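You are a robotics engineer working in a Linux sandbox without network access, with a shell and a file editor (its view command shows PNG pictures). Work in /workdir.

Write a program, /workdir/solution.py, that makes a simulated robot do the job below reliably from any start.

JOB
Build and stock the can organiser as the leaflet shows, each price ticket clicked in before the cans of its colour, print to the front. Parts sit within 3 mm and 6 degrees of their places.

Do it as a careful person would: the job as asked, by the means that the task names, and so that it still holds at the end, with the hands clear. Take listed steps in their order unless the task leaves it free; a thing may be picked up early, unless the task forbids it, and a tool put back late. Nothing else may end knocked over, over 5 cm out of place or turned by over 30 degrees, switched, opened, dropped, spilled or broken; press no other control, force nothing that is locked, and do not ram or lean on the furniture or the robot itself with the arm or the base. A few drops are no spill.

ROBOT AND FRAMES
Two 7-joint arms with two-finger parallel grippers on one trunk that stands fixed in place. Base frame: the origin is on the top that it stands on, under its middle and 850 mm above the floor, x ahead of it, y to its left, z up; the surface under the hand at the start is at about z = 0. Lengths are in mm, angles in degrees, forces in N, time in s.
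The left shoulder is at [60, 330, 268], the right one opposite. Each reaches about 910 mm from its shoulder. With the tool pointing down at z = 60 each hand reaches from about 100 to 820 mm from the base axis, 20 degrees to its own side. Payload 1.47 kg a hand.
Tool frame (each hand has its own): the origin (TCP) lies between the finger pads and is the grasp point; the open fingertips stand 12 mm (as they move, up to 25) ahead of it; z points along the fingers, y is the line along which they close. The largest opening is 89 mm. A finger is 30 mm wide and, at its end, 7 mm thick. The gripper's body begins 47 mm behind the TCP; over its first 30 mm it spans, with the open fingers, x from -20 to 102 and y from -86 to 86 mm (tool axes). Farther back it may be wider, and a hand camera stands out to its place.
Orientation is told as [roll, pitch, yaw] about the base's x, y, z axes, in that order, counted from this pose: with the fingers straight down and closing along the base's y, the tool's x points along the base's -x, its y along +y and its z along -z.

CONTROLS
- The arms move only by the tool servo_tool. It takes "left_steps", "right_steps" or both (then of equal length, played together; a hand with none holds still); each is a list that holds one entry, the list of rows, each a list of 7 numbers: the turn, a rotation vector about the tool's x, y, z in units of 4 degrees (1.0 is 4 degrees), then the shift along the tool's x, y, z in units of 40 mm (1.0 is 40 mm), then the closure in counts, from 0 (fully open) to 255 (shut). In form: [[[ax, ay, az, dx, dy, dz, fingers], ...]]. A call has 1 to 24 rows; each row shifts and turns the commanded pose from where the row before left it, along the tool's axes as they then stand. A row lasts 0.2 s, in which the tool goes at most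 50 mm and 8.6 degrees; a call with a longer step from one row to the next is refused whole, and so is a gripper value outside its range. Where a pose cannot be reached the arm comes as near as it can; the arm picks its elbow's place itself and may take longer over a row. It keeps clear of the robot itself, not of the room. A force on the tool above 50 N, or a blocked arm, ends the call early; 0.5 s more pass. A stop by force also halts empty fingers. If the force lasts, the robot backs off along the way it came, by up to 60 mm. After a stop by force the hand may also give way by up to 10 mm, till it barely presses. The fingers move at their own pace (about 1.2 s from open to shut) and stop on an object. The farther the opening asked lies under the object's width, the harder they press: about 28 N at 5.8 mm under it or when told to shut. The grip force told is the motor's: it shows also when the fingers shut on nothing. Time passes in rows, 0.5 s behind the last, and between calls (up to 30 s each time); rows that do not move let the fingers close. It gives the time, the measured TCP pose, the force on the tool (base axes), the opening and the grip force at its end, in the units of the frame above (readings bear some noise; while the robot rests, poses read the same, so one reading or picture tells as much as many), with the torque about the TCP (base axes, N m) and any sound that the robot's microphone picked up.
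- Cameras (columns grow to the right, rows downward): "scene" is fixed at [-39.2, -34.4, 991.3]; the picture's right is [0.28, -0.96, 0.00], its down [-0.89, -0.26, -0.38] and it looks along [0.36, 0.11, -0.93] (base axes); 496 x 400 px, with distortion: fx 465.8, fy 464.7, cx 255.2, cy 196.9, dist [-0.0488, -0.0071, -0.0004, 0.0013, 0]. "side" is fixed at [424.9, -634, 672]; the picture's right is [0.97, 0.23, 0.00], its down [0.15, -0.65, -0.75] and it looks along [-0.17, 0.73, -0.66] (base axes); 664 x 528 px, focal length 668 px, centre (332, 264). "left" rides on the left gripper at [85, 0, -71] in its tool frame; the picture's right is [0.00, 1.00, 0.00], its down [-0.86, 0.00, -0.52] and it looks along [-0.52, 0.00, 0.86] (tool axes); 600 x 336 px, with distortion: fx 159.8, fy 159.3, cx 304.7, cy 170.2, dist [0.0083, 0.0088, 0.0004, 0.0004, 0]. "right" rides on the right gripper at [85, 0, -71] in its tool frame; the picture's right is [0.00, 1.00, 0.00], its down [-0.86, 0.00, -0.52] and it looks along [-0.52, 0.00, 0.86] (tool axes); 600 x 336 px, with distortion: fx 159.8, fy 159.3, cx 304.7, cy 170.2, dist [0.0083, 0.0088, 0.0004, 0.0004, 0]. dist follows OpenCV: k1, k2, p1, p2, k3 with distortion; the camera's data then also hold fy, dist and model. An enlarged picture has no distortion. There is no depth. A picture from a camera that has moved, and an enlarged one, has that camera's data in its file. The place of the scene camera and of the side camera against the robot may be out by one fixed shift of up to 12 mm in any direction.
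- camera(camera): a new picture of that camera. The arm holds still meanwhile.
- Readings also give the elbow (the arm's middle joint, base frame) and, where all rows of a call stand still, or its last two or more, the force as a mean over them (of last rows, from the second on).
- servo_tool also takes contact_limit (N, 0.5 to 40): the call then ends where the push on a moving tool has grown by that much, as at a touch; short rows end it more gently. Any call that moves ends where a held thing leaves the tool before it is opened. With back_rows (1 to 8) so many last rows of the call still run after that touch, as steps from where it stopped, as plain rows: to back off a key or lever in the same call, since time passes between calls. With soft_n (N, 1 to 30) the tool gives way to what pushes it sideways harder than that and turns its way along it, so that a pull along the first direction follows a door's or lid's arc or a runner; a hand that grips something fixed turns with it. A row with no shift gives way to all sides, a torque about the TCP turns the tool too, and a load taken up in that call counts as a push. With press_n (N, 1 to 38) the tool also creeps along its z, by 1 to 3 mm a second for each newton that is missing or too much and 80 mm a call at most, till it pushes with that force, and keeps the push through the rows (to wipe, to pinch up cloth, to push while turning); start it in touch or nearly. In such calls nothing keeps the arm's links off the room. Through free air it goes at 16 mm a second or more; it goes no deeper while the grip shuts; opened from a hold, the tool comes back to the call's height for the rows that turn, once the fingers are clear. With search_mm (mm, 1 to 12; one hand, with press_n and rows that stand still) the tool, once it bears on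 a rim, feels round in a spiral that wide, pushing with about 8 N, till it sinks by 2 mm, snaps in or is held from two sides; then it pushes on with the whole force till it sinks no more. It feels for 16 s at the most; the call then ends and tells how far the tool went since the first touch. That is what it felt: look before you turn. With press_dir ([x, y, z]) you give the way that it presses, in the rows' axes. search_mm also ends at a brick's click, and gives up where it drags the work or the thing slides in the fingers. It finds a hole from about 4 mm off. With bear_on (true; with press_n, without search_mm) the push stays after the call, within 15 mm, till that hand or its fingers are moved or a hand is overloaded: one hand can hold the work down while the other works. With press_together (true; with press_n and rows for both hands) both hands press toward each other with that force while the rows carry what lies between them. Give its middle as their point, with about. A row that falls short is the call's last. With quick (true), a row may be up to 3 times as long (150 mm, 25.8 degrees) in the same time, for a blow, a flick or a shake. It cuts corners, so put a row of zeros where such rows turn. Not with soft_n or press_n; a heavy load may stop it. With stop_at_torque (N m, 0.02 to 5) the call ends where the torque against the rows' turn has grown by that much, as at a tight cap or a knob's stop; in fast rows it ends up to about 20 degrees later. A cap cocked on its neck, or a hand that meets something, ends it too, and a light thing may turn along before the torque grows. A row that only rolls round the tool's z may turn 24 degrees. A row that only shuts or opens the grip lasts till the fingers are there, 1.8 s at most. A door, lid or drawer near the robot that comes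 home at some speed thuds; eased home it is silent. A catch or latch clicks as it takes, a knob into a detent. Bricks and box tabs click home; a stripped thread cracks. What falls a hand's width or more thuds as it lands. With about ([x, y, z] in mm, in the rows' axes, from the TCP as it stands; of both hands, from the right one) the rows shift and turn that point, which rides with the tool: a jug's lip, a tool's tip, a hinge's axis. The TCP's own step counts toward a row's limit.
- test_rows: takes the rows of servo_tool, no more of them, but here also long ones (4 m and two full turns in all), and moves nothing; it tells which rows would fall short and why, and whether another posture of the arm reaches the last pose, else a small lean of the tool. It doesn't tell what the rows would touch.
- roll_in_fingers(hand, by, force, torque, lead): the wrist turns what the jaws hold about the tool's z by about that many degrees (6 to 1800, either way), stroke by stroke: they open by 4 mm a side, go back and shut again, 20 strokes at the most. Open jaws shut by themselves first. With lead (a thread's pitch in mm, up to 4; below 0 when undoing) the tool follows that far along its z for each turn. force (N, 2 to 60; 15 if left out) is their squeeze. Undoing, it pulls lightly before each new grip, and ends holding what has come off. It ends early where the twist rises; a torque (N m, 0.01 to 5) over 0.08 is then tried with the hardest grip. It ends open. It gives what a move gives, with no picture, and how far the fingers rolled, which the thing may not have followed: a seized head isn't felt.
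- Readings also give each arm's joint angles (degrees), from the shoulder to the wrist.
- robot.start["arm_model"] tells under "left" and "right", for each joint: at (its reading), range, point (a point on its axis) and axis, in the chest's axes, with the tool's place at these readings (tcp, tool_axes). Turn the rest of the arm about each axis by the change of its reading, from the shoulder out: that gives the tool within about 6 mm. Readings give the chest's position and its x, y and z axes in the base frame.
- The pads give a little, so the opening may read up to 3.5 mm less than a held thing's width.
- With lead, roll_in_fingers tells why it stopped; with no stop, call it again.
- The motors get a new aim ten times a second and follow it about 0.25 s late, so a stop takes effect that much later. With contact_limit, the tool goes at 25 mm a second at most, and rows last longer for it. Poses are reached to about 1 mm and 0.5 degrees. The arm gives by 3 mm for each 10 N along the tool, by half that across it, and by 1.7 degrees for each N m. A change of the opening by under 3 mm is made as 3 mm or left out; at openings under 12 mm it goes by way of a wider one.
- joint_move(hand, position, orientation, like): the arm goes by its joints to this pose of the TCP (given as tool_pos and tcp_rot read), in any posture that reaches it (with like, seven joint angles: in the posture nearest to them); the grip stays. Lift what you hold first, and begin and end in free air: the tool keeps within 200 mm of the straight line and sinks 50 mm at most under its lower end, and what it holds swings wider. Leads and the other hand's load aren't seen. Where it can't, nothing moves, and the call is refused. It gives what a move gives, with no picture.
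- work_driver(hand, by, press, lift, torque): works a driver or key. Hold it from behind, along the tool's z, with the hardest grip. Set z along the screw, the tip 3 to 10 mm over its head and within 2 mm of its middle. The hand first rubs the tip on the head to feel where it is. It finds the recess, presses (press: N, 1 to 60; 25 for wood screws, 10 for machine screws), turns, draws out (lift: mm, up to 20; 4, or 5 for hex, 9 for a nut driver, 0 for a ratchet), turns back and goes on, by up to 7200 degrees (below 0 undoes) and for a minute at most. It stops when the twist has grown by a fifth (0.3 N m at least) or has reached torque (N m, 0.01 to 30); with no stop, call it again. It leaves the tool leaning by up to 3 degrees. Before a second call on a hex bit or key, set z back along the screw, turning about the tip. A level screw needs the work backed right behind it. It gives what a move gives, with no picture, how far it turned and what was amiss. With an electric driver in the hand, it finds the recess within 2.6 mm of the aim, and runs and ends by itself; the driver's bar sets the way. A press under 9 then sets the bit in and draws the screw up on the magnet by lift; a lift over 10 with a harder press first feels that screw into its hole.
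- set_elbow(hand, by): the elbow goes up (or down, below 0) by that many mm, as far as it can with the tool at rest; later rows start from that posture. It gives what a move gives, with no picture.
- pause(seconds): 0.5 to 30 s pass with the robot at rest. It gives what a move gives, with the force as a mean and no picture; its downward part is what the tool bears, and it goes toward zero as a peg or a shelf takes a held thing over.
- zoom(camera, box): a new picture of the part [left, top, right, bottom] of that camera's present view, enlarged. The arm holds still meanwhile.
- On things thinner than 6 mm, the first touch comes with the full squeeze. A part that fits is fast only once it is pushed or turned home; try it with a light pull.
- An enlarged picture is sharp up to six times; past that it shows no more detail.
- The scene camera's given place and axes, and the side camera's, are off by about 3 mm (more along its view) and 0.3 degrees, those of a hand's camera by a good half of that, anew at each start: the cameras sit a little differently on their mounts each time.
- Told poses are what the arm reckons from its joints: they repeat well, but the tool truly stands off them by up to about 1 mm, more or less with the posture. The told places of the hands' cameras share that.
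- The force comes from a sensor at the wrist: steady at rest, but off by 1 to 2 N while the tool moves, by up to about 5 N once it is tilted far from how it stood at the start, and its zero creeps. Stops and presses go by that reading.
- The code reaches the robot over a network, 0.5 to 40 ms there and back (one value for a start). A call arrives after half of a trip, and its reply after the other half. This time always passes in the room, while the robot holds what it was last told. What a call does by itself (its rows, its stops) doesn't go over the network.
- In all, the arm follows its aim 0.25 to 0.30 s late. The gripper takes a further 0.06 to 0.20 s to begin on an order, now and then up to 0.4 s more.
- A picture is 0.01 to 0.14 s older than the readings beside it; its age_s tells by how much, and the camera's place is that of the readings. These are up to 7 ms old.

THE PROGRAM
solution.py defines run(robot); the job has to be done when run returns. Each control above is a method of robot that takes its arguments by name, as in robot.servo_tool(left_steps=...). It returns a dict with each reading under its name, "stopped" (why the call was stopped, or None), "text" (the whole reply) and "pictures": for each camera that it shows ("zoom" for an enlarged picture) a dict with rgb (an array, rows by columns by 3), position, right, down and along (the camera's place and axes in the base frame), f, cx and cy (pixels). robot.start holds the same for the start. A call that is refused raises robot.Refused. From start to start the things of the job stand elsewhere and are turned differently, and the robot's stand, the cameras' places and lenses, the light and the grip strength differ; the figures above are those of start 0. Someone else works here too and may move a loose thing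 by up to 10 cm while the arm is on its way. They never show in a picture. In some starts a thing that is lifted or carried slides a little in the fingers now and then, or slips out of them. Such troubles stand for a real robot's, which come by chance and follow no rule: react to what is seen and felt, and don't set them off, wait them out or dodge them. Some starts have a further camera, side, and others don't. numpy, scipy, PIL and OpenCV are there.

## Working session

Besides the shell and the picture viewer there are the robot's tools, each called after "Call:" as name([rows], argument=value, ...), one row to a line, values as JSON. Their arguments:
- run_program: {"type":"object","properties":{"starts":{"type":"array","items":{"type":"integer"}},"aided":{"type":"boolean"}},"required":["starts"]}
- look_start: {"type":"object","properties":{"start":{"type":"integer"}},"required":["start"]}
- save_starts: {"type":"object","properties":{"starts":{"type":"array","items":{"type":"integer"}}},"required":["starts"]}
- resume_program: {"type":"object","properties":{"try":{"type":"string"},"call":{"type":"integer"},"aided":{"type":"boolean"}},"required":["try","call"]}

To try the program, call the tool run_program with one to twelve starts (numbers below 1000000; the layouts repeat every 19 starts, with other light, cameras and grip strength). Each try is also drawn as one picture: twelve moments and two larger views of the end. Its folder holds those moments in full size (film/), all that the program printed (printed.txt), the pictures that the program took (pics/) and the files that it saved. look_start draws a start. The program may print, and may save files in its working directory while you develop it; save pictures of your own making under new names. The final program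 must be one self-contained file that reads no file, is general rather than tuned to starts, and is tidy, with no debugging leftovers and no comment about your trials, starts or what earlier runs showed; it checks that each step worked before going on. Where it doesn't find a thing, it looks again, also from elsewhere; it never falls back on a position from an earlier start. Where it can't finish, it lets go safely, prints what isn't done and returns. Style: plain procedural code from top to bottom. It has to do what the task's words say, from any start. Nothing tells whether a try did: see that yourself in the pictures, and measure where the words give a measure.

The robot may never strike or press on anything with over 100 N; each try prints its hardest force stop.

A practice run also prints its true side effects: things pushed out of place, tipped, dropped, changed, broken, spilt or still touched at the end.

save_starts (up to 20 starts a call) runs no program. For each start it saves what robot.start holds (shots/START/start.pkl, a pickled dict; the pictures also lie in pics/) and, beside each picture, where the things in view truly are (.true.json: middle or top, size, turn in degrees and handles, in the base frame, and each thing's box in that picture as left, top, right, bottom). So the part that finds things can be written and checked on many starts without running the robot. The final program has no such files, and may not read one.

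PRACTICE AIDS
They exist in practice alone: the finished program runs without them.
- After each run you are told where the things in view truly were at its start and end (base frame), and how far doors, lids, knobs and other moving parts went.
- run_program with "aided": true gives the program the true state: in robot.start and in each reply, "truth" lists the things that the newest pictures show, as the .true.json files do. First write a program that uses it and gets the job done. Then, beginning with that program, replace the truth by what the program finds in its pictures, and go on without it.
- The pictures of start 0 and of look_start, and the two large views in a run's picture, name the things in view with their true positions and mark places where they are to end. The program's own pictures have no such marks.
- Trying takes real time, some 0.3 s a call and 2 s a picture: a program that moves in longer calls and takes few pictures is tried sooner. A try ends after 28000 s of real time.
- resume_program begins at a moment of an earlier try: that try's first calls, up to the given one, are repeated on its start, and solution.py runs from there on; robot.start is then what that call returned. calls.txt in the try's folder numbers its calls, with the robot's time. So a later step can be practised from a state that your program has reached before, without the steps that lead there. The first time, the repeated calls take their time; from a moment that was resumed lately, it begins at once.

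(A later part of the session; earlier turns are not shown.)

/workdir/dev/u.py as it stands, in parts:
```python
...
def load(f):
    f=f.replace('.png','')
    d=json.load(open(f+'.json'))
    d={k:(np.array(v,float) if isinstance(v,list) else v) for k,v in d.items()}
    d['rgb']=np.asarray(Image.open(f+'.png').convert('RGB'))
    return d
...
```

View /workdir/v/a.png

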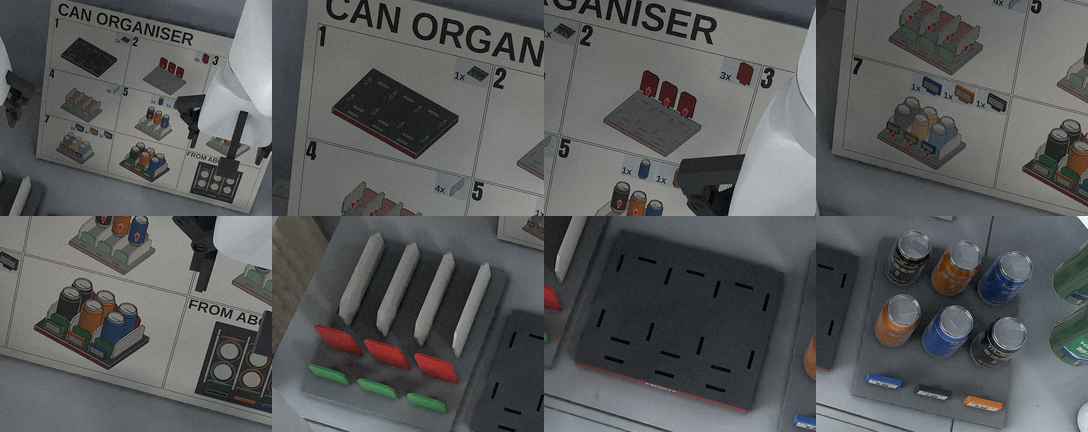

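View /workdir/v/b.png

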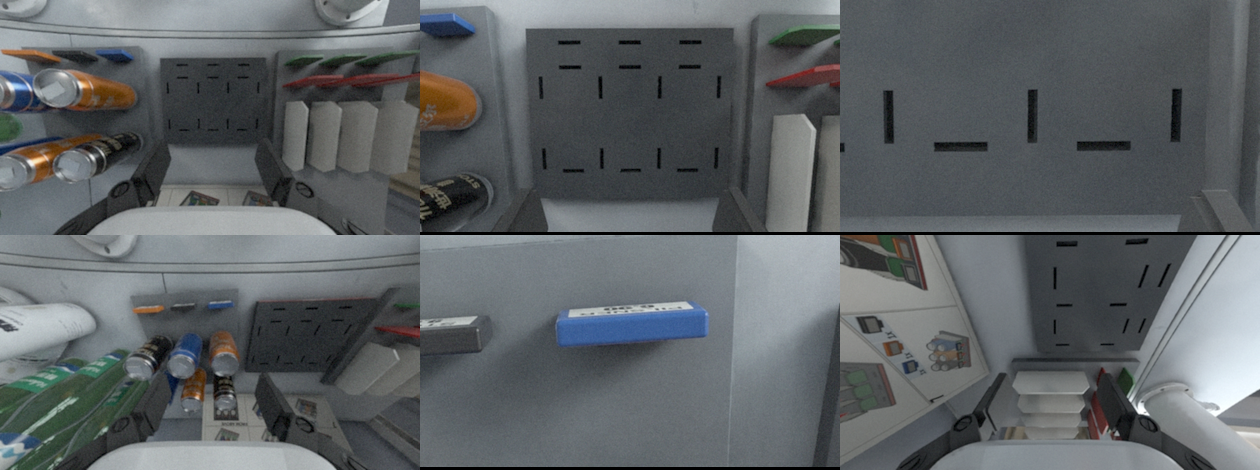

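```bash
cd /workdir; python3 -c "
import pickle,json,glob,numpy as np
from dev.u import SH
for s in range(19):
    d=pickle.load(open(f'shots/{s}/start.pkl','rb'))
    print(s,SH[s],'L',d['left_tool_pos'],np.round(d['left_tcp_rot']),np.round(d['left_joint angles']).astype(int),'R',d['right_tool_pos'],np.round(d['right_tcp_rot']),np.round(d['right_joint angles']).astype(int))
for s in range(19):
    T={}
    for f in glob.glob(f'shots/{s}/pics/*true.json'):
        for t in json.load(open(f))['things']: T[(t['name'],tuple(t['centre']))]=t
    names={}
    for (n,c) in T: names.setdefault(n,[]).append(c)
    print(s,{n:len(v) for n,v in names.items()})
"; cat runs/008_start4/printed.txt | cut -c1-260 | head -20
```

```text
0 (0, 0) L [387.4, 252.9, 301.4] [0. 0. 0.] [  31  -29  -14  131   -7   77 -160] R [452.9, -95.8, 263.4] [0. 0. 0.] [  25   -4    6  115    0   68 -149]
1 (0, 0) L [387.7, 252.1, 321.0] [ 0.  0. -0.] [  31  -29  -14  128   -7   80 -160] R [485.0, -85.8, 244.2] [0. 0. 0.] [  12    4   18  110   -1   66 -149]
2 (0, 0) L [399.0, 234.6, 286.7] [ 0.  0. -0.] [  41  -27  -21  131  -10   74 -155] R [385.7, -68.2, 339.6] [0. 0. 0.] [  38  -12    1  111    0   81 -141]
3 (0, 200) L [68.4, 730.3, 277.9] [0. 0. 0.] [-90 -15   1 124   0  71  91] R [462.6, 14.3, 301.3] [-0. -0.  0.] [  36   10    5   93   -1   77 -139]
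4 (0, 200) L [68.9, 731.1, 257.5] [ 0. -0.  0.] [-87 -14  -2 127   0  67  91] R [463.0, 7.1, 259.7] [0. 0. 0.] [  29   10   12  100   -2   70 -138]
5 (50, 50) L [442.2, 298.5, 273.7] [0. 0. 0.] [  40  -21  -31  127  -11   72 -165] R [463.3, -11.8, 334.6] [ 0. -0. -0.] [  24    7   16   91   -2   82 -140]
6 (50, 200) L [411.7, 466.7, 324.2] [0. 0. 0.] [-32 -20   9 121   3  79 156] R [459.1, 55.7, 242.0] [0. 0. 0.] [  40   16    4   94   -1   70 -135]
7 (0, 50) L [371.9, 276.2, 339.0] [ 0. -0.  0.] [  46  -36  -25  127  -15   86 -154] R [461.4, -36.9, 270.7] [0. 0. 0.] [  24    4   12  105   -1   71 -143]
8 (0, 200) L [68.2, 730.1, 278.7] [0. 0. 0.] [-87 -15  -2 124   0  71  92] R [460.2, 48.9, 256.7] [ 0. -0.  0.] [  38   15    6   94   -2   72 -136]
9 (0, 100) L [80.7, 622.9, 251.4] [0. 0. 0.] [-83 -36  -2 145  -1  71  95] R [462.7, 0.0, 299.0] [0. 0. 0.] [  31    8    9   95   -1   76 -140]
10 (0, 150) L [66.3, 623.5, 283.5] [0. 0. 0.] [-89 -37   0 140   0  77  91] R [463.0, 9.2, 275.7] [ 0. -0.  0.] [  28   10   13   97   -2   73 -138]
11 (50, 50) L [364.3, 286.2, 330.3] [ 0. -0.  0.] [  57  -43  -33  129  -22   89 -148] R [519.0, -81.0, 270.7] [0. 0. 0.] [   4   10   26   99   -4   72 -148]
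12 (0, 150) L [66.3, 624.0, 257.2] [0. 0. 0.] [-84 -37  -4 144  -3  72  94] R [461.9, 22.0, 348.0] [-0.  0.  0.] [  34   12    9   83   -2   86 -138]
13 (0, 200) L [68.4, 730.5, 351.0] [0. 0. 0.] [-90 -15   1 112   0  83  91] R [386.4, 63.3, 329.9] [0. 0. 0.] [  46    6    4   92    0   81 -129]
14 (0, 50) L [480.3, 454.4, 251.8] [0. 0. 0.] [-38  -7  20 120   3  66 161] R [499.9, -90.4, 279.7] [ 0.  0. -0.] [   8    5   22  103   -2   72 -150]
15 (50, 200) L [152.3, 608.5, 320.3] [0. 0. 0.] [-68 -37  -3 134  -2  82 110] R [463.2, 9.5, 287.3] [ 0.  0. -0.] [  30   10   12   96   -2   75 -138]
16 (0, 200) L [68.7, 730.3, 249.9] [0. 0. 0.] [-88 -14  -1 128   0  66  91] R [389.3, 47.5, 338.3] [ 0.  0. -0.] [  44    4    5   94    0   82 -131]
17 (0, 200) L [69.0, 730.8, 277.6] [ 0.  0. -0.] [-88 -15  -1 124   0  71  91] R [462.1, 7.1, 258.5] [-0.  0. -0.] [  29   10   12  100   -2   70 -138]
18 (0, 0) L [404.1, 225.0, 328.3] [0. 0. 0.] [  37  -24  -16  123   -7   81 -156] R [441.0, -139.6, 271.1] [0. 0. 0.] [  83  -16  -51  120  -13   71 -142]
0 {'organiser base': 1, 'lane divider': 4, 'low stop': 3, 'tall stop': 3, 'stout can': 2, 'pale ale can': 2, 'pilsner can': 1}
1 {'organiser base': 1, 'lane divider': 4, 'low stop': 3, 'tall stop': 3, 'stout can': 2, 'pale ale can': 2, 'pilsner can': 1}
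2 {'organiser base': 1, 'lane divider': 4, 'low stop': 3, 'tall stop': 3, 'stout can': 2, 'pale ale can': 2, 'pilsner can': 1}
3 {'organiser base': 1, 'lane divider': 4, 'low stop': 3, 'tall stop': 3, 'stout can': 2, 'pale ale can': 2, 'pilsner can': 1}
4 {'organiser base': 1, 'lane divider': 4, 'low stop': 3, 'tall stop': 3, 'stout can': 2, 'pale ale can': 2, 'pilsner can': 1}
5 {'organiser base': 1, 'lane divider': 4, 'low stop': 3, 'tall stop': 3, 'stout can': 2, 'pale ale can': 2, 'pilsner can': 1}
6 {'organiser base': 1, 'lane divider': 4, 'low stop': 3, 'tall stop': 3, 'stout can': 2, 'pale ale can': 2, 'pilsner can': 1}
7 {'organiser base': 1, 'lane divider': 4, 'low stop': 3, 'tall stop': 3, 'stout can': 2, 'pale ale can': 2, 'pilsner can': 1}
8 {'organiser base': 1, 'lane divider': 4, 'low stop': 3, 'tall stop': 3, 'stout can': 2, 'pale ale can': 2, 'pilsner can': 1}
9 {'organiser base': 1, 'lane divider': 4, 'low stop': 3, 'tall stop': 3, 'stout can': 2, 'pale ale can': 2, 'pilsner can': 1}
10 {'organiser base': 1, 'lane divider': 4, 'low stop': 3, 'tall stop': 3, 'stout can': 2, 'pale ale can': 2, 'pilsner can': 1}
11 {'organiser base': 1, 'lane divider': 4, 'low stop': 3, 'tall stop': 3, 'stout can': 2, 'pale ale can': 2, 'pilsner can': 1}
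12 {'organiser base': 1, 'lane divider': 4, 'low stop': 3, 'tall stop': 3, 'stout can': 2, 'pale ale can': 2, 'pilsner can': 1}
13 {'organiser base': 1, 'lane divider': 4, 'low stop': 3, 'tall stop': 3, 'stout can': 2, 'pale ale can': 2, 'pilsner can': 1}
14 {'organiser base': 1, 'lane divider': 4, 'low stop': 3, 'tall stop': 3, 'stout can': 2, 'pale ale can': 2, 'pilsner can': 1}
15 {'organiser base': 1, 'lane divider': 4, 'low stop': 3, 'tall stop': 3, 'stout can': 2, 'pale ale can': 2, 'pilsner can': 1}
16 {'organiser base': 1, 'lane divider': 4, 'low stop': 3, 'tall stop': 3, 'stout can': 2, 'pale ale can': 2, 'pilsner can': 1}
17 {'organiser base': 1, 'lane divider': 4, 'low stop': 3, 'tall stop': 3, 'stout can': 2, 'pale ale can': 2, 'pilsner can': 1}
18 {'organiser base': 1, 'lane divider': 4, 'low stop': 3, 'tall stop': 3, 'stout can': 2, 'pale ale can': 2, 'pilsner can': 1}
mv [400. 100. 330.] 3.0 [399.9, 99.5, 330.0] [0.1, -0.2, -90.2] F [0.0, 0.1, -0.1] T [-0.02, 0.01, 0.0] gap 88.7 None {}
jm right [380, 200, 330] [ -0.  75. -90.] -> [380.2, 199.5, 330.0] [0.0, 74.8, -90.2] [38.7, 3.0, 11.3, 120.2, 106.3, 40.0, -123.9] None 5.9 real 5.3 {}
jm right [380, 100, 480] [ -0.  75. -90.] -> [379.7, 99.2, 480.6] [0.2, 75.1, -90.0] [57.0, -18.7, -15.0, 122.6, 78.3, 44.3, -95.6] None 7.3 real 2.2 {}
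jm right [250, 150, 400] [90. 90.  0.] -> [250.0, 150.1, 399.8] [122.3, 90.0, 32.2] [52.5, -22.8, 5.8, 142.7, 129.8, 43.7, -136.4] None 9.1 real 2.2 {}
jm right [250, 150, 400] [45. 90.  0.] -> [250.4, 150.2, 399.6] [163.3, 90.0, 118.0] [18.7, 5.7, 21.4, 116.6, 85.8, 93.0, -122.0] None 10.9 real 2.5 {}
jm right [350, 50, 420] [180.  80.  45.] -> [349.5, 50.0, 419.7] [-179.4, 79.9, 45.9] [-8.8, -64.3, 60.0, 149.3, 175.2, 32.9, -122.6] None 13.5 real 4.5 {}
jm right [350, 50, 330] [   0.   60. -180.] -> [349.8, 49.8, 330.7] [-0.1, 60.0, 179.7] [103.2, 15.1, -24.0, 107.2, 118.2, -64.6, -67.5] None 16.5 real 4.4 {}
```

```bash
mkdir -p /workdir/src; cd /workdir; cat > src/a_model.py <<'EOF'
"""Build and stock the can organiser.

Lengths are in mm and angles in degrees. A pose is a 4 x 4 matrix in the robot's base frame.
A part's own frame lies in the middle of its body's lower face, x along its width and z up.
"""
from types import SimpleNamespace

import cv2
import numpy as np
from scipy.optimize import least_squares
from scipy.spatial.distance import cdist
from scipy.spatial.transform import Rotation

HANDS = ("left", "right")

# Width, thickness and height of each body, the cut at its top corners, and where its tabs are.
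SIZES = {"tall stop": (52, 4, 75), "low stop": (52, 4, 40), "divider": (140, 4, 55),
         "ticket": (48, 8, 24), "can": (53, 53, 111)}
CORNER_CUTS = {"tall stop": 8, "low stop": 8, "divider": 15, "ticket": 1}
TABS = {"tall stop": (0,), "low stop": (0,), "divider": (-40, 40), "ticket": (0,), "can": ()}
TAB_WIDTH, TAB_DEPTH = 24, 10
SLOT_SIZE = (24.6, 4.6)
RIM_RADIUS = 23

# The organiser's base: x runs from its front edge to the back, y to the left.
BASE_SIZE = (190, 226, 18)
LANES = {"black": 66, "orange": 0, "blue": -66}
# The leaflet's steps in order: kind of part, colour, and x, y and yaw of its place on the base.
LEAFLET = (
    [("tall stop", "red", 62, y, -90) for y in (-66, 0, 66)]
    + [("low stop", "green", -54, y, -90) for y in (-66, 0, 66)]
    + [("divider", "white", 8, y, 0) for y in (-99, -33, 33, 99)]
    + [("can", colour, 31.5, LANES[colour], 0) for colour in ("orange", "blue", "black")]
    + [("can", colour, -23.6, LANES[colour], 0) for colour in ("orange", "blue", "black")]
    + [("ticket", colour, -80, LANES[colour], -90) for colour in ("blue", "orange", "black")])

# The rack that the plates come in, and the tray with the cans and tickets.
CARRIER_TOP = 16
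RACK_SIZE = (270, 230, CARRIER_TOP)
RACK_SLOTS = ([("tall stop", "red", -58, y, -90) for y in (-72, 0, 72)]
              + [("low stop", "green", -103, y, -90) for y in (-72, 0, 72)]
              + [("divider", "white", 47, y, 0) for y in (-84, -28, 28, 84)])
TICKET_PITCH = 72

# Furniture and goods to keep clear of, as two corners of a box, counted from the rack's middle.
KEEP_OUT = [
    ((-148, 193, 0), (400, 253, 1000)),      # side frame of the shelf
    ((-198, 173, 0), (-143, 273, 180)),      # packets that hang on it
    ((-800, 305, 0), (400, 400, 1000)),      # curtain
    ((322, -1200, 0), (420, 253, 1000)),     # back rail and wall
    ((-5, -1200, 0), (330, -665, 280)),      # bottles
    ((-125, -1200, 0), (0, -720, 135)),      # other cans
    ((147, -505, 0), (330, 0, 60)),          # the leaning leaflet, in steps
    ((175, -505, 0), (330, 0, 130)),
    ((210, -505, 0), (330, 0, 200)),
    ((245, -505, 0), (330, 0, 275))]
KEEP_OUT_MARGIN = 12

# The arms: shoulder, step from each joint to the next, joint ranges, and capsules round the links
# of the left arm (link, two ends in that link's frame, radius). The right arm is its mirror image.
SHOULDERS = {"left": (60, 330, 268), "right": (60, -330, 268)}
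JOINT_STEPS = [(0, 0, 0), (0, 0, 0), (0, 0, 293), (52.5, 0, 0), (-77.5, 0, 342.5), (0, 0, 0),
               (-76, 0, 97)]
TOOL_LENGTH = 149.9
JOINT_LOW = np.array([-170, -110, -150, 15, -130, -60, -171])
JOINT_HIGH = np.array([170, 110, 150, 176, 130, 150, 171])
LINK_CAPSULES = [
    (0, (0, 0, -100), (0, 0, 0), 50), (0, (0, 10, 0), (0, -50, 0), 50),
    (1, (0, -85, 0), (0, -85, 90), 52), (1, (0, -85, 100), (0, 0, 130), 50),
    (1, (0, 0, 130), (0, 0, 200), 48),
    (2, (0, 0, -93), (52, 0, 0), 48), (2, (52, 0, 0), (52, 30, 0), 48),
    (3, (0, 75, 0), (-67, 70, 57), 48), (3, (-77, 70, 67), (-77, 0, 77), 46),
    (3, (-77, 0, 77), (-77, 0, 177), 46),
    (4, (0, 0, -165), (0, 55, -75), 40), (4, (0, 55, -75), (0, 70, 0), 34),
    (5, (0, 40, 0), (0, -10, 0), 40), (5, (0, 0, 0), (-76, 0, 5), 42),
    (5, (-76, 0, -5), (-76, 0, 95), 42)]
FULL_GAP, GAP_PER_COUNT, SHUT = 88.7, 0.348, 255


# ---------------------------------------------------------------------------------------------
# Poses

def shift(x=0.0, y=0.0, z=0.0):
    pose = np.eye(4)
    pose[:3, 3] = x, y, z
    return pose


def turn(axis, degrees):
    pose = np.eye(4)
    pose[:3, :3] = Rotation.from_euler(axis, degrees, degrees=True).as_matrix()
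    return pose


def upright(x, y, z, yaw=0.0):
    return shift(x, y, z) @ turn("z", yaw)


def nudge(values):
    """The pose for a shift (three numbers) and a rotation vector in degrees (three more)."""
    pose = shift(*values[:3])
    pose[:3, :3] = Rotation.from_rotvec(np.radians(values[3:6])).as_matrix()
    return pose


def inverse(pose):
    return np.linalg.inv(pose)


def transform(pose, points):
    """Points carried by a pose, or by each of a stack of poses."""
    rotation = np.swapaxes(pose[..., :3, :3], -1, -2)
    return np.asarray(points, float) @ rotation + pose[..., None, :3, 3]


def yaw_of(pose):
    return np.degrees(np.arctan2(pose[1, 0], pose[0, 0]))


def wrapped(degrees):
    return (np.asarray(degrees) + 180) % 360 - 180


def apart(a, b):
    """Distance and angle between two poses."""
    angle = Rotation.from_matrix(a[:3, :3].T @ b[:3, :3]).magnitude()
    return np.linalg.norm(a[:3, 3] - b[:3, 3]), np.degrees(angle)


DOWN = turn("y", 180)


# ---------------------------------------------------------------------------------------------
# Kinematics

def link_frames(hand, joints):
    """Poses of the seven links and the tool, for each row of joint angles."""
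    angles = np.radians(np.atleast_2d(joints))
    frame, frames = shift(*SHOULDERS[hand]), []
    for i, step in enumerate(JOINT_STEPS):
        a, b = (2, 0) if i % 2 else (0, 1) if hand == "right" else (1, 0)
        link = np.tile(shift(*step), (len(angles), 1, 1))
        link[:, a, a] = link[:, b, b] = np.cos(angles[:, i])
        link[:, b, a] = np.sin(angles[:, i])
        link[:, a, b] = -link[:, b, a]
        frame = frame @ link
        frames.append(frame)
    frames.append(frame @ shift(z=TOOL_LENGTH) @ np.diag([-1, -1, 1, 1]))
    return np.stack(frames, 1)


def follow(hand, joints, goals, rounds):
    """Bring each posture to its goal pose by least joint motion, as the servo does.

    Returns the joint angles, whether the goal was reached, and how far from singular the arm is.
    """
    joints = np.array(joints, float)
    lever, side = 300.0, 1 if hand == "right" else -1
    for _ in range(rounds + 1):
        frames = link_frames(hand, joints)
        tool = frames[:, 7]
        axes = side * frames[:, :7, :3, 2]
        axes[:, 1::2] = frames[:, 1:7:2, :3, 1]
        arms = (tool[:, None, :3, 3] - frames[:, :7, :3, 3]) / lever
        jacobian = np.concatenate([np.cross(axes, arms), axes], 2)
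        twist = Rotation.from_matrix(goals[..., :3, :3] @ np.swapaxes(tool[:, :3, :3], 1, 2))
        error = np.c_[(goals[..., :3, 3] - tool[:, :3, 3]) / lever, twist.as_rotvec()]
        square = np.swapaxes(jacobian, 1, 2) @ jacobian
        step = (jacobian @ np.linalg.solve(square + 1e-3 * np.eye(6), error[..., None]))[..., 0]
        joints += np.degrees(step / np.maximum(1, 2 * np.abs(step).max(1, keepdims=True)))
    agility = np.sqrt(np.abs(np.linalg.eigvalsh(square)[:, 0]))
    return joints, np.abs(error).max(1) < 2e-3, agility


def in_range(joints):
    return ((joints > JOINT_LOW) & (joints < JOINT_HIGH)).all(-1)


def postures(hand, goal, count=28):
    """Joint angles that reach a pose, with the elbow in many different places."""
    rng = np.random.default_rng(0)
    wrist = transform(goal, [(0, 0, -240)])[0] - SHOULDERS[hand]
    heading = np.degrees(np.arctan2(wrist[1], wrist[0])) * (1 if hand == "right" else -1)
    swing = np.linspace(-110, 110, count)
    seeds = np.tile([heading, 0, 0, 115, 0, 70, 0], (count, 1)).astype(float)
    seeds[:, 0] += swing
    seeds[:, 1] += rng.uniform(-50, 40, count)
    seeds[:, 2] -= swing * rng.uniform(0.3, 1.1, count)
    spin = yaw_of(inverse(link_frames(hand, seeds[count // 2])[0, 7]) @ goal)
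    seeds[:, 6] = spin if hand == "right" else -spin
    joints, reached, _ = follow(hand, seeds, goal, 18)
    joints = wrapped(joints[reached])
    return joints[in_range(joints)]


# ---------------------------------------------------------------------------------------------
# Clearance: the robot is a set of balls, everything else a set of boxes and upright cylinders

def ball_row(start, end, radius, spacing):
    count = int(np.ceil(np.linalg.norm(np.subtract(end, start)) / spacing)) + 1
    return np.c_[np.linspace(start, end, count), np.full(count, radius)]


def link_balls(hand, frames, links=range(6)):
    """Centres and radii of the balls round these links, for each posture."""
    mirror = (1, 1 if hand == "left" else -1, 1)
    rows = [(link, ball_row(start, end, radius, 40))
            for link, start, end, radius in LINK_CAPSULES if link in links]
    centres = [transform(frames[:, link], balls[:, :3] * mirror) for link, balls in rows]
    return np.concatenate(centres, 1), np.concatenate([balls[:, 3] for _, balls in rows])


def fingertip(gap):
    """How far the fingertips stand ahead of the TCP at this opening."""
    return 24.5 - 12.5 * (max(gap - 25, 0) / 64) ** 2


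def tool_balls(gap):
    """Balls round the gripper and its camera, in the tool's frame."""
    tip, half = fingertip(gap), gap / 2
    rows = [ball_row((0, -34, -66), (0, 34, -66), 19, 17),
            ball_row((0, -26, -90), (0, 26, -90), 27, 26),
            ball_row((0, -14, -120), (0, 14, -120), 38, 28),
            ball_row((0, 0, -150), (0, 0, -200), 42, 50),
            ball_row((-42, 0, -93), (-42, 0, -106), 16, 13),
            ball_row((40, 0, -100), (78, 0, -88), 14, 19),
            ball_row((88, 0, -78), (97, 0, -84), 17, 10)]
    for side in (-1, 1):
        pad, rib = side * (half + 3.3), side * (half + 8.5)
        for z in (tip - 3.3, tip - 13, tip - 24):
            rows.append(ball_row((-12.7, pad, z), (12.7, pad, z), 3.3, 6.5))
        for z in (tip - 11, tip - 22):
            rows.append(ball_row((-5, rib, z), (5, rib, z), 4, 10))
        rows.append(ball_row((0, side * (half + 8), -24), (0, side * (34 + 0.43 * gap), -45), 15, 14))
    return np.concatenate(rows)


def load_balls(kind, in_hand):
    """Balls along the lower edge of a held part, in the tool's frame."""
    width = SIZES[kind][0]
    if kind == "can":
        balls = np.r_[[(20 * np.cos(a), 20 * np.sin(a), 6, 6.5) for a in np.arange(0, 6.2, 0.785)],
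                      ball_row((0, 0, 27), (0, 0, 80), 26.5, 27)]
    else:
        balls = ball_row((4 - width / 2, 0, 4 - TAB_DEPTH), (width / 2 - 4, 0, 4 - TAB_DEPTH), 4, 15)
    return np.c_[transform(in_hand, balls[:, :3]), balls[:, 3]]


def block(pose, size, radius=0.0):
    """An obstacle that stands on a pose, with its upright edges rounded by the radius."""
    half = np.array(size, float) / 2
    return inverse(pose @ shift(z=half[2])), half - (radius, radius, 0), radius


def box(low, high):
    middle = np.add(low, high) / 2
    return block(shift(middle[0], middle[1], low[2]), np.subtract(high, low))


def part_block(part, spread=0.0):
    width, thickness, height = SIZES[part.kind]
    radius = spread + (width / 2 if part.kind == "can" else 0)
    return block(part.pose, (width + 2 * spread, thickness + 2 * spread, height), radius)


def obstacles(cell, without=None, spread=0.0):
    """The robot's stand, the furniture and the things of the job, as far as they are known."""
    found = [box((-900, -1500, -100), (1200, 1500, 0)),
             box((-110, -28, 0), (65, 28, 105)), block(shift(), (92, 92, 95), 46),
             block(shift(12, -4, 100) @ turn("y", -15.3), (44, 44, 900), 22)]
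    for x, y, _ in SHOULDERS.values():
        found += [block(shift(x, y), (100, 100, 200), 50), block(shift(x, y), (128, 128, 20), 64)]
    found += cell.furniture
    if cell.base is not None:
        found.append(block(cell.base @ shift(z=-BASE_SIZE[2]), BASE_SIZE))
    found += [part_block(part, spread) for part in cell.parts
              if part is not without and part.pose is not None]
    return found


def distance_to(blocks, centres, radii):
    """For each set of balls, the least gap to any of the obstacles."""
    least = np.full(len(centres), 200.0)
    points = centres.reshape(-1, 3)
    for to_block, half, rounding in blocks:
        over = np.abs(transform(to_block, points)) - half
        flat = (np.hypot(np.maximum(over[:, 0], 0), np.maximum(over[:, 1], 0))
                + np.minimum(np.maximum(over[:, 0], over[:, 1]), 0) - rounding)
        gap = (np.hypot(np.maximum(flat, 0), np.maximum(over[:, 2], 0))
               + np.minimum(np.maximum(flat, over[:, 2]), 0))
        least = np.minimum(least, (gap.reshape(len(centres), -1) - radii).min(1))
    return least


def tool_room(blocks, poses, balls):
    return distance_to(blocks, transform(poses, balls[:, :3]), balls[:, 3])


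def arm_room(blocks, hand, joints, idle):
    """The least gap from the arm's links to the obstacles, to its own shoulder and to the idle arm."""
    frames = link_frames(hand, joints)
    centres, radii = link_balls(hand, frames, range(1, 6))
    least = distance_to(blocks, centres, radii)
    hand_balls = tool_balls(50)
    hand_balls = hand_balls[hand_balls[:, 3] > 10]
    hand_centres = transform(frames[:, 7], hand_balls[:, :3])
    wrist, wrist_radii = link_balls(hand, frames, (4, 5))
    outer = np.concatenate([wrist, hand_centres], 1)
    outer_radii = np.r_[wrist_radii, hand_balls[:, 3]]
    inner, inner_radii = link_balls(hand, frames, (0, 1))
    own = np.linalg.norm(outer[:, :, None] - inner[:, None], axis=3) - outer_radii[:, None] - inner_radii
    whole = np.concatenate([centres, hand_centres], 1)
    other = (cdist(whole.reshape(-1, 3), idle[:, :3]) - idle[:, 3]).min(1).reshape(len(whole), -1)
    other -= np.r_[radii, hand_balls[:, 3]]
    return np.minimum(least, np.minimum(own.min((1, 2)), other.min(1)))


def arm_as_balls(hand, joints):
    frames = link_frames(hand, joints)
    centres, radii = link_balls(hand, frames)
    balls = tool_balls(FULL_GAP)
    balls = balls[balls[:, 3] > 10]
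    return np.r_[np.c_[centres[0], radii], np.c_[transform(frames[0, 7], balls[:, :3]), balls[:, 3]]]
EOF
cat > src/b_plan.py <<'EOF'


# ---------------------------------------------------------------------------------------------
# Planning

def other(hand):
    return "left" if hand == "right" else "right"


def travel_time(a, b):
    change = np.abs(a - b)
    return (change.max(-1) + 0.15 * change.sum(-1)) / 60


def route(cell, hand, start, goal):
    """Postures to pass on the way to the goal, each reached by a straight joint move, or None."""
    held = cell.held[hand]
    blocks = obstacles(cell, held and held.part, spread=12)
    idle = arm_as_balls(other(hand), joints_of(cell, other(hand)))
    balls = tool_balls(reading(cell, hand, "finger_gap"))
    if held:
        balls = np.r_[balls, load_balls(held.part.kind, held.in_hand)]

    def room(joints):
        tools = link_frames(hand, joints)[:, 7]
        return np.minimum(tool_room(blocks, tools, balls) - 5, arm_room(blocks, hand, joints, idle) - 15)

    def free(a, b):
        joints = np.linspace(a, b, int(np.abs(a - b).max() / 3) + 3)
        places = link_frames(hand, joints)[:, 7, :3, 3]
        line = np.linspace(places[0], places[-1], 20)
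        if cdist(places, line).min(1).max() > 170 or places[:, 2].min() < line[:, 2].min() - 40:
            return False
        return all(room(np.r_[[a, b], some])[2:].min() > min(0, room(np.array([a, b])).min()) - 1
                   for some in (joints[1::5], joints))

    if free(start, goal):
        return [goal]
    rng = np.random.default_rng(0)
    share = rng.uniform(0, 1, (400, 1))
    stops = start + share * (goal - start) + rng.normal(size=(400, 7)) * rng.uniform(4, 35, (400, 1))
    for end in (start, goal):
        raised = np.array([shift(z=z) for z in (40, 90, 150)]) @ link_frames(hand, end)[0, 7]
        stops = np.r_[stops, follow(hand, [end] * 3, raised, 8)[0]]
    stops = stops[in_range(stops) & (link_frames(hand, stops)[:, 7, 2, 2] < -0.5)]
    stops = stops[room(stops) > 5]
    stops = stops[np.argsort(travel_time(start, stops) + travel_time(stops, goal))][:120]
    from_start, to_goal = [], []
    for stop in stops:
        first, second = free(start, stop), free(stop, goal)
        if first and second:
            return [stop, goal]
        from_start += [stop] * first
        to_goal += [stop] * second
    pairs = sorted(((a, b) for a in from_start for b in to_goal), key=lambda pair: travel_time(*pair))
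    return next(([a, b, goal] for a, b in pairs[:120] if free(a, b)), None)


def stances(blocks, hand, idle, pose, height):
    """Postures this high over a pose from which the servo can come straight down to it, with costs."""
    top = joints = postures(hand, shift(z=height) @ pose)
    fine, cost = np.ones(len(top), bool), np.zeros(len(top))
    for z in np.linspace(height, 0, int(np.ceil(height / 45)) + 1):
        if not fine.any():
            return top[:0], cost[:0]
        joints, reached, agility = follow(hand, joints, shift(z=z) @ pose, 3)
        room = arm_room(blocks, hand, joints, idle)
        fine &= reached & in_range(joints) & (room > 6) & (agility > 0.06)
        margin = np.minimum(joints - JOINT_LOW, JOINT_HIGH - joints).min(1)
        cost = np.maximum(cost, np.maximum(45 - room, 0) ** 2 / 150 + np.maximum(0.2 - agility, 0) * 40
                          + np.maximum(8 - margin, 0) / 4 + np.abs(joints[:, [2, 4]]).sum(1) / 90)
    return top[fine], cost[fine]


def rest_posture(cell, hand):
    """A high posture on the arm's own side, out of the other arm's way."""
    blocks = obstacles(cell)
    idle = np.array([[*SHOULDERS[other(hand)], 130]])
    side = max(cell.rack[1, 3] + 30, 335) if hand == "left" else -300
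    heading = np.degrees(np.arctan2(side - SHOULDERS[hand][1], 340))
    pose = upright(400, side, 420, heading + (-45 if hand == "left" else 45)) @ DOWN
    joints, cost = stances(blocks, hand, idle, pose, 0)
    return joints[np.argmin(cost)]


def grasp(kind, lean):
    """The tool's pose in the part's frame, leaning about the line along which the fingers close."""
    depth = {"can": 15, "ticket": 3}.get(kind, 13)
    across = turn("z", 90 if kind == "ticket" else 0)
    return shift(z=SIZES[kind][2] - depth) @ across @ turn("y", lean) @ DOWN @ shift(z=-10)


def grip_width(kind):
    return SIZES[kind][0 if kind == "ticket" else 1]


def open_gap(kind):
    return grip_width(kind) + {"can": 12, "ticket": 14}.get(kind, 18)


def release_gap(kind):
    return grip_width(kind) + {"can": 6, "ticket": 10}.get(kind, 12)


def carry_height(cell, part):
    """How far a part is lifted to pass over everything between its two places."""
    tallest = max(SIZES[item.kind][2] for item in cell.parts
                  if item.kind != "can" or part.kind in ("can", "ticket"))
    return tallest + 16 + (0 if part.kind == "can" else TAB_DEPTH)


def stations(blocks, hand, idle, kind, pose, lean, gap, height):
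    """Ways to stand over a part at this pose: its turn in the hand, the posture, and the cost."""
    spins = np.arange(0, 360, 7.5 if kind == "can" else 180)
    tools = np.array([pose @ turn("z", spin) @ grasp(kind, lean) for spin in spins])
    balls = tool_balls(gap)
    room = np.min([tool_room(blocks, shift(z=z) @ tools, balls) for z in (0, 12, 30, 60)], 0)
    penalty = np.maximum(9 - room, 0) ** 2 / 5
    chosen, found = [], []
    for i in np.argsort(-room):
        if room[i] > 1.5 and all(abs(wrapped(spins[i] - spin)) > 25 for spin in chosen):
            chosen.append(spins[i])
            joints, cost = stances(blocks, hand, idle, tools[i], height)
            found += [(spins[i], *q, c + penalty[i]) for q, c in zip(joints, cost)]
    return np.reshape(found, (-1, 9))


def plan_transfer(cell, part, seat):
    """Choose the hand, the grasp and the postures for bringing a part to a pose, or None."""
    blocks = obstacles(cell, part)
    height = carry_height(cell, part)
    best = None
    for lean in (0, 15, -15, 30, -30, 45, -45):
        for hand in sorted(HANDS, key=lambda name: name != cell.active):
            effort = abs(lean) / 8 + (hand != cell.active) * 3
            if best and best.cost < effort + 7:
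                continue
            idle = arm_as_balls(other(hand), cell.rest[other(hand)])
            picks = stations(blocks, hand, idle, part.kind, part.pose, lean, open_gap(part.kind), height)
            if not len(picks):
                continue
            puts = stations(blocks, hand, idle, part.kind, seat, lean, release_gap(part.kind), height)
            if not len(puts):
                continue
            turned = np.abs(wrapped(picks[:, None, 0] - puts[:, 0])) / 180
            cost = (effort + turned * {"ticket": 1e6, "can": 4}.get(part.kind, 12)
                    + (picks[:, 8] + travel_time(joints_of(cell, hand), picks[:, 1:8]))[:, None]
                    + puts[:, 8] + travel_time(picks[:, None, 1:8], puts[:, 1:8]))
            i, j = np.unravel_index(np.argmin(cost), cost.shape)
            if cost[i, j] < (best.cost if best else 1e3):
                best = SimpleNamespace(
                    hand=hand, cost=cost[i, j], height=height, lean=lean,
                    grasp=turn("z", picks[i, 0]) @ grasp(part.kind, lean),
                    spin=puts[j, 0] - picks[i, 0], pick=picks[i, 1:8], put=puts[j, 1:8])
    return best
EOF
cat > dev/t_plan.py <<'EOF'
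import sys,pickle,json,glob,time
import numpy as np
exec(open('/workdir/src/a_model.py').read()+open('/workdir/src/b_plan.py').read())
sys.path.insert(0,'/workdir')
from dev.u import SH
def joints_of(cell,h): return cell.q[h]
def reading(cell,h,k): return cell.gap[h]
def truth(s):
    T={}
    for f in sorted(glob.glob(f'/workdir/shots/{s}/pics/*true.json')):
        for t in json.load(open(f))['things']: T[(t['name'],tuple(t['centre']))]=t
    return list(T.values())
KIND={'lane divider':('divider','white'),'low stop':('low stop','green'),'tall stop':('tall stop','red'),'stout can':('can','black'),'pale ale can':('can','orange'),'pilsner can':('can','blue')}
def make(s):
    d=pickle.load(open(f'/workdir/shots/{s}/start.pkl','rb'))
    cell=SimpleNamespace(q={h:np.array(d[h+'_joint angles']) for h in HANDS},gap={h:88.7 for h in HANDS},held={h:None for h in HANDS},parts=[],active='left')
    for t in truth(s):
        if t['name']=='organiser base': cell.base=upright(*t['centre'][:2],18,t['yaw']+90)
        else:
            k,c=KIND[t['name']]; cell.parts.append(SimpleNamespace(kind=k,colour=c,pose=upright(*t['centre'][:2],16,t['yaw'] if k!='can' else 0),done=False))
    dx,dy=SH[s]
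    if sum(p.kind=='can' for p in cell.parts)<6: cell.parts.append(SimpleNamespace(kind='can',colour='blue',pose=upright(380+dx,-279+dy,16),done=False))
    for c,y in (('blue',-135),('black',-207),('orange',-279)): cell.parts.append(SimpleNamespace(kind='ticket',colour=c,pose=upright(205+dx,y+dy,16,-90),done=False))
    dv=[p for p in cell.parts if p.kind=='divider']
    cell.rack=upright(*np.mean([p.pose[:2,3] for p in dv],0),16,yaw_of(dv[0].pose))@shift(-47)
    o=np.array([*cell.rack[:2,3],0]); m=KEEP_OUT_MARGIN
    cell.furniture=[box(o+a-(m,m,0),o+b+m) for a,b in KEEP_OUT]
    return cell
def go(cell,h,q,tag):
    t=time.time(); r=route(cell,h,cell.q[h],q)
    if r is None: print('   NO ROUTE',tag,h,np.round(cell.q[h]),np.round(q))
    T=sum(np.abs(a-b).max()/45+.5 for a,b in zip([cell.q[h]]+(r or [q]),r or [q]))
    cell.q[h]=q
    return '%s:%d/%.1fs'%(tag,len(r or []),T)
if __name__=='__main__':
  for s in map(int,sys.argv[1:]):
    cell=make(s); t0=time.time()
    cell.rest={h:rest_posture(cell,h) for h in HANDS}
    print('layout',s,'rack',np.round(cell.rack[:2,3]-SH[s]),round(yaw_of(cell.rack)),'rest',[np.round(cell.rest[h]) for h in HANDS])
    print(go(cell,'right',cell.rest['right'],'park'),go(cell,'left',cell.rest['left'],'park'))
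    for kind,col,x,y,yaw in LEAFLET:
        seat=cell.base@upright(x,y,0,yaw); t=time.time()
        c=[p for p in cell.parts if (p.kind,p.colour)==(kind,col) and not p.done]
        part=min(c,key=lambda p:apart(p.pose,seat)[0])
        pl=plan_transfer(cell,part,seat)
        if pl is None: print('  FAIL',kind,col,np.round(part.pose[:2,3]),np.round(seat[:2,3])); part.pose=seat; part.done=True; continue
        t=time.time()-t; h=pl.hand; txt=''
        if h!=cell.active: txt+=go(cell,cell.active,cell.rest[cell.active],'park'); cell.active=h
        cell.gap[h]=open_gap(kind)
        txt+=' '+go(cell,h,pl.pick,'pick')
        cell.held[h]=SimpleNamespace(part=part,in_hand=inverse(pl.grasp)); cell.gap[h]=grip_width(kind)
        txt+=' '+go(cell,h,pl.put,'put')
        print('  %-9s %-6s %-5s lean %3d spin %4d cost %.1f'%(kind,col,h,pl.lean,pl.spin,pl.cost),np.round(pl.pick).astype(int),np.round(pl.put).astype(int),txt,'%.1f'%t)
        cell.held[h]=None; part.pose=seat; part.done=True
    print('real',time.time()-t0)
EOF
python3 dev/t_plan.py 0 4
```

```text
layout 0 rack [308. 307.] 0 rest [array([ -5., -24.,   3., 108.,   1.,  95., 134.]), array([  1., -23.,   3., 108.,   1.,  95., 134.])]
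park:1/6.8s park:1/7.0s
  tall stop red    left  lean  15 spin    0 cost 10.9 [ 44 -45  -4 159 -14  76 136] [ 59   7  -5 113  -8  72 148]  pick:1/1.6s put:1/1.7s 1.3
  tall stop red    right lean   0 spin    0 cost 11.9 [ 75  43  -3  62   2  75 162] [ 57   5  -4 117   0  58 142] park:1/1.9s pick:2/3.0s put:2/2.2s 1.3
  tall stop red    right lean -15 spin    0 cost 10.5 [ 75  46  -2  61   7  59 161] [ 56   7  -1 119  13  43 135]  pick:2/2.2s put:2/2.3s 0.5
  low stop  green  right lean   0 spin    0 cost 9.6 [ 87  26 -14  95   7  59 161] [ 65 -15  -4 145  -1  50 151]  pick:1/1.2s put:1/1.6s 0.6
  low stop  green  right lean   0 spin    0 cost 10.1 [ 79  41  -3  71   2  68 166] [ 70  -3  -4 133   0  50 155]  pick:1/2.1s put:1/1.9s 0.6
  low stop  green  right lean -15 spin    0 cost 13.0 [ 71  44  10  70  -4  51 170] [ 70   0  -2 135  11  32 148]  pick:1/1.9s put:1/1.9s 1.0
  divider   white  right lean  15 spin    0 cost 12.9 [ 71  29  -6  91 -13  55  73] [ 61 -21  -5 150 -20  44  70]  pick:1/2.2s put:1/1.8s 1.9
  divider   white  right lean  15 spin    0 cost 11.3 [ 72  40  -6  72 -12  63  73] [ 68  -9  -6 139 -20  44  75]  pick:1/2.2s put:1/2.0s 1.0
  divider   white  left  lean   0 spin    0 cost 12.6 [  3 -31  -4 156  -2  56   1] [ 44 -22   2 149   1  54  46] park:1/2.0s pick:1/3.5s put:1/1.5s 1.4
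  divider   white  left  lean   0 spin    0 cost 10.1 [-44 -35  32 154  20  58 -29] [  5 -37  31 155  21  60  20]  pick:1/2.5s put:1/1.6s 0.7
  can       orange left  lean   0 spin    7 cost 8.0 [ 53   7  12 106  -2  68  28] [ 44 -19   2 132   1  67  17]  pick:1/1.6s put:1/1.1s 1.1
  can       blue   left  lean   0 spin   15 cost 7.9 [64 20  4 87 -2 72  1] [ 49  -9   3 123   1  66   1]  pick:1/1.5s put:1/1.3s 0.9
  can       black  left  lean   0 spin   -7 cost 7.7 [52 15  4 94 -1 71 11] [ 36 -28   2 140   1  69 -14]  pick:1/1.1s put:1/1.5s 1.0
  can       orange left  lean  15 spin   37 cost 11.2 [56 17  5 96 -9 53 28] [ 56 -33   5 146 -12  60  67]  pick:1/1.5s put:1/1.6s 4.7
  can       blue   right lean   0 spin  -30 cost 24.8 [ 13 -30  -3 141  -2  69 -49] [ 55 -18   2 131   1  67  26] park:1/2.0s pick:1/4.6s put:1/2.2s 3.2
  can       black  right lean   0 spin   -7 cost 19.1 [ 18 -51  -3 153  -2  78  39] [ 70   4  -4 108   0  68  95]  pick:1/1.3s put:1/1.7s 5.8
  FAIL ticket blue [ 205. -135.] [208. -10.]
  FAIL ticket orange [ 205. -279.] [207.  56.]
  FAIL ticket black [ 205. -207.] [206. 122.]
real 36.9919867515564
layout 4 rack [308. 307.] 0 rest [array([-35., -13.,   3.,  99.,   1.,  94., 134.]), array([  1., -23.,   3., 108.,   1.,  95., 134.])]
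park:1/6.6s park:2/2.9s
  tall stop red    left  lean   0 spin    0 cost 10.9 [ 18 -69 -38 162 -36  84  97] [ 30 -34  -3 153  -2  60 120]  pick:1/1.9s put:1/1.3s 1.2
  tall stop red    left  lean   0 spin    0 cost 8.6 [-13 -47 -27 158 -21  67  66] [ 11 -40   2 157   2  63 104]  pick:1/1.7s put:1/1.3s 0.2
  tall stop red    left  lean  15 spin    0 cost 10.5 [-28 -40 -18 160 -29  52  64] [ -4 -41  15 158  -6  65 102]  pick:1/1.4s put:1/1.3s 0.6
  low stop  green  right lean  30 spin    0 cost 26.5 [ 51  56  43  70 -42  38   8] [  7  15  65 135  -9  11 -16] park:1/1.8s pick:2/3.8s put:2/2.4s 1.2
  low stop  green  left  lean -15 spin  180 cost 33.8 [-22 -40 -35 158 -13  69  48] [ 95 -79 -44 166 -43 104  -3] park:2/4.3s pick:1/2.4s put:1/3.1s 1.1
  FAIL low stop green [205. 579.] [203. 329.]
  divider   white  left  lean   0 spin    0 cost 12.0 [  46  -52  -57  150  -44   72 -160] [  59  -41  -20  160  -15   61 -127]  pick:1/4.0s put:1/1.3s 1.0
  divider   white  left  lean   0 spin    0 cost 15.3 [-23 -23  -4 150  -2  53 -25] [ 24 -49   1 165   1  64  26]  pick:1/2.8s put:1/1.6s 1.1
  divider   white  left  lean   0 spin    0 cost 12.3 [  9 -23 -42 144 -19  55 -20] [ 52 -69 -38 166 -36  81  45]  pick:1/1.5s put:1/1.9s 1.0
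  divider   white  left  lean -15 spin    0 cost 10.9 [-28  -1  -8 127 -10  67 -32] [-11 -37   3 157   0  75  -7]  pick:1/2.3s put:1/1.3s 1.1
  can       orange left  lean   0 spin    0 cost 8.1 [ 35 -26  14 138   6  68 -46] [ 19 -49  -3 152  -2  77 -70]  pick:1/1.5s put:1/1.0s 1.2
  can       blue   left  lean   0 spin   -7 cost 7.6 [ 53 -14   4 128   1  66 -56] [ 33 -43  -3 149  -2  74 -87]  pick:1/1.3s put:1/1.2s 0.9
  can       black  left  lean   0 spin    7 cost 8.3 [ 37 -15   3 129   1  66 -88] [  -2  -52    1  153    1   79 -120]  pick:1/1.1s put:1/1.4s 1.1
  can       orange left  lean  15 spin  -37 cost 12.1 [  39    1    0  113   16   70 -109] [  24  -47   -7  149    0   91 -158]  pick:1/1.7s put:1/1.6s 5.9
  can       blue   right lean   0 spin  -30 cost 24.1 [ 42 -13  -4 127  -1  66 -21] [74 16 -3 93  1 71 39] park:1/7.0s pick:2/4.4s put:1/1.8s 3.4
  can       black  left  lean   0 spin  -15 cost 26.0 [ 59  -2   3 115   0  66  47] [ 64 -85 -31 155 -32 107  22] park:1/2.6s pick:1/2.6s put:1/2.4s 5.6
  FAIL ticket blue [205.  65.] [181. 196.]
  FAIL ticket orange [205. -79.] [179. 262.]
  FAIL ticket black [205.  -7.] [177. 328.]
real 38.72139382362366
```

```bash
cd /workdir; cat > src/c_move.py <<'EOF'


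# ---------------------------------------------------------------------------------------------
# Moving

def call(cell, control, **arguments):
    """Use one of the robot's controls and keep its readings."""
    reply = getattr(cell.robot, control)(**arguments)
    cell.readings.update(reply)
    return reply


def reading(cell, hand, name):
    return np.array(cell.readings[f"{hand}_{name}"], float)


def joints_of(cell, hand):
    return reading(cell, hand, "joint angles")


def tool_pose(cell, hand):
    return shift(*reading(cell, hand, "tool_pos")) @ turn("xyz", reading(cell, hand, "tcp_rot")) @ DOWN


def counts_for(gap):
    return int(np.clip(round((FULL_GAP - gap) / GAP_PER_COUNT), 0, SHUT))


def servo_rows(cell, hand, rows, **options):
    """Play rows of turn and shift with the fingers as last ordered. Returns why they were stopped."""
    rows = [[*map(float, row), cell.counts[hand]] for row in rows]
    for first in range(0, len(rows), 24):
        reply = call(cell, "servo_tool", **{f"{hand}_steps": [rows[first:first + 24]]}, **options)
        if reply["stopped"]:
            cell.aim[hand] = tool_pose(cell, hand)
            return reply["stopped"]
    return None


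def servo(cell, hand, *legs, **options):
    """Move in straight lines. Each leg is a pose and the length of a row on the way to it."""
    rows = []
    for goal, stride in legs:
        step = inverse(cell.aim[hand]) @ goal
        twist = Rotation.from_matrix(step[:3, :3]).as_rotvec()
        distance, angle = apart(cell.aim[hand], goal)
        count = int(np.ceil(max(distance / stride, angle / 8, 1)))
        for i in range(count):
            along = Rotation.from_rotvec(-twist * i / count).apply(step[:3, 3])
            rows.append(np.r_[np.degrees(twist) / 4, along / 40] / count)
        cell.aim[hand] = goal
    return servo_rows(cell, hand, rows, **options)


def set_fingers(cell, hand, gap):
    if cell.counts[hand] != counts_for(gap):
        cell.counts[hand] = counts_for(gap)
        servo_rows(cell, hand, [np.zeros(6)])


def travel(cell, hand, goal):
    """Bring an arm to a posture on a way that is clear. Returns why it was stopped."""
    stops = route(cell, hand, joints_of(cell, hand), goal)
    if stops is None:
        return "no clear way"
    for joints in stops:
        pose = link_frames(hand, joints)[0, 7]
        angles = Rotation.from_matrix((pose @ DOWN)[:3, :3]).as_euler("xyz", degrees=True)
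        try:
            reply = call(cell, "joint_move", hand=hand, position=pose[:3, 3].tolist(),
                         orientation=angles.tolist(), like=joints.tolist())
        except cell.robot.Refused as refusal:
            return str(refusal)
        cell.aim[hand] = tool_pose(cell, hand) if reply["stopped"] else pose
        if reply["stopped"]:
            return reply["stopped"]
    return None


def take_turn(cell, hand):
    """Make room for this arm by sending the other one to its rest."""
    if np.abs(joints_of(cell, other(hand)) - cell.rest[other(hand)]).max() > 5:
        stopped = travel(cell, other(hand), cell.rest[other(hand)])
        if stopped:
            raise RuntimeError(f"the {other(hand)} arm cannot get out of the way: {stopped}")
    cell.active = hand


def hover(cell, hand, poses):
    """Bring a hand to the one of these poses that is easiest to take. Returns whether it did."""
    take_turn(cell, hand)
    blocks = obstacles(cell)
    idle = arm_as_balls(other(hand), joints_of(cell, other(hand)))
    options = []
    for pose in poses:
        if tool_room(blocks, pose[None], tool_balls(FULL_GAP))[0] > 10:
            joints, cost = stances(blocks, hand, idle, pose, 0)
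            options += zip(cost + travel_time(joints_of(cell, hand), joints), joints)
    options.sort(key=lambda option: option[0])
    return any(travel(cell, hand, joints) is None for _, joints in options[:3])
EOF
cat > dev/x1.py <<'EOF'

KIND={'lane divider':('divider','white'),'low stop':('low stop','green'),'tall stop':('tall stop','red'),'stout can':('can','black'),'pale ale can':('can','orange'),'pilsner can':('can','blue')}
import time, pickle
def zoom_at(cell,cam,P=None,half=300):
    st=cell.robot.start['pictures'][cam]; H,W=st['rgb'].shape[:2]
    C=np.eye(4); C[:3,:3]=np.c_[st['right'],st['down'],st['along']]; C[:3,3]=st['position']
    if cam in HANDS: C=tool_pose(cell,cam)@inverse(cell.first[cam])@C
    u,v=W/2,H/2
    if P is not None:
        p=transform(inverse(C),[P])[0]; u,v=p[0]/p[2]*st['f']+st['cx'],p[1]/p[2]*st['f']+st['cy']
    hw=min(half,W/2); hh=hw*H/W
    u=np.clip(u,hw,W-hw); v=np.clip(v,hh,H-hh)
    r=call(cell,'zoom',camera=cam,box=[int(u-hw),int(v-hh),int(u+hw),int(v+hh)])
    return r
def run(robot):
    cell=SimpleNamespace(robot=robot,readings=dict(robot.start),held={h:None for h in HANDS},parts=[],active='left',counts={h:0 for h in HANDS},base=None,furniture=[])
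    cell.aim={h:tool_pose(cell,h) for h in HANDS}; cell.first=dict(cell.aim)
    T=robot.start['truth']; T=T['things'] if isinstance(T,dict) else T
    for t in T:
        if t['name']=='organiser base': cell.base=upright(*t['centre'][:2],18,t['yaw']+90)
        elif t['name'] in KIND:
            k,c=KIND[t['name']]; cell.parts.append(SimpleNamespace(kind=k,colour=c,pose=upright(*t['centre'][:2],16,t['yaw'] if k!='can' else 0),done=False))
    dv=[p for p in cell.parts if p.kind=='divider']
    cell.rack=upright(*np.mean([p.pose[:2,3] for p in dv],0),16,yaw_of(dv[0].pose))@shift(-47)
    o=np.array([*cell.rack[:2,3],0]); m=KEEP_OUT_MARGIN
    cell.furniture=[box(o+a-(m,m,0),o+b+m) for a,b in KEEP_OUT]
    def log(tag,h): print(tag,cell.readings['t'],np.round(tool_pose(cell,h)[:3,3],1),np.round(cell.aim[h][:3,3],1),joints_of(cell,h))
    p=cell.aim['right'].copy(); p[2,3]=370; p[0,3]=380
    servo(cell,'right',(p,45)); log('up','right')
    zoom_at(cell,'right'); zoom_at(cell,'left'); zoom_at(cell,'scene',(300,400,50),130)
    cell.rest={h:rest_posture(cell,h) for h in HANDS}; print(cell.rest)
    print(travel(cell,'left',cell.rest['left'])); log('rest','left')
    zoom_at(cell,'left',cell.rack[:3,3],130)
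    for h in ('right','left'):
        b=cell.base[:3,3]
        for yaw in ((0,-90,180) if h=='right' else (-45,-135,135)):
            print(hover(cell,h,[upright(b[0]+20,b[1],190,yaw)@DOWN])); log('cal',h)
            zoom_at(cell,h,b,170)
        if h=='right':
            c=cell.rack[:3,3]+(0,-510,0)
            print(hover(cell,h,[upright(c[0]+70,c[1],340,0)@DOWN])); log('cans',h)
            zoom_at(cell,h,c+(0,0,70),150)
            for yaw,dx,z in ((0,-70,150),(180,-100,190)):
                print(hover(cell,h,[upright(c[0]+dx,c[1],z+30,yaw)@DOWN])); log('tickets',h)
                zoom_at(cell,h,c+(-103,0,10),110); zoom_at(cell,h,c+(-103,0,10),50)
EOF
cat src/a_model.py src/b_plan.py src/c_move.py dev/x1.py > solution.py
```

```text
(no output)
```

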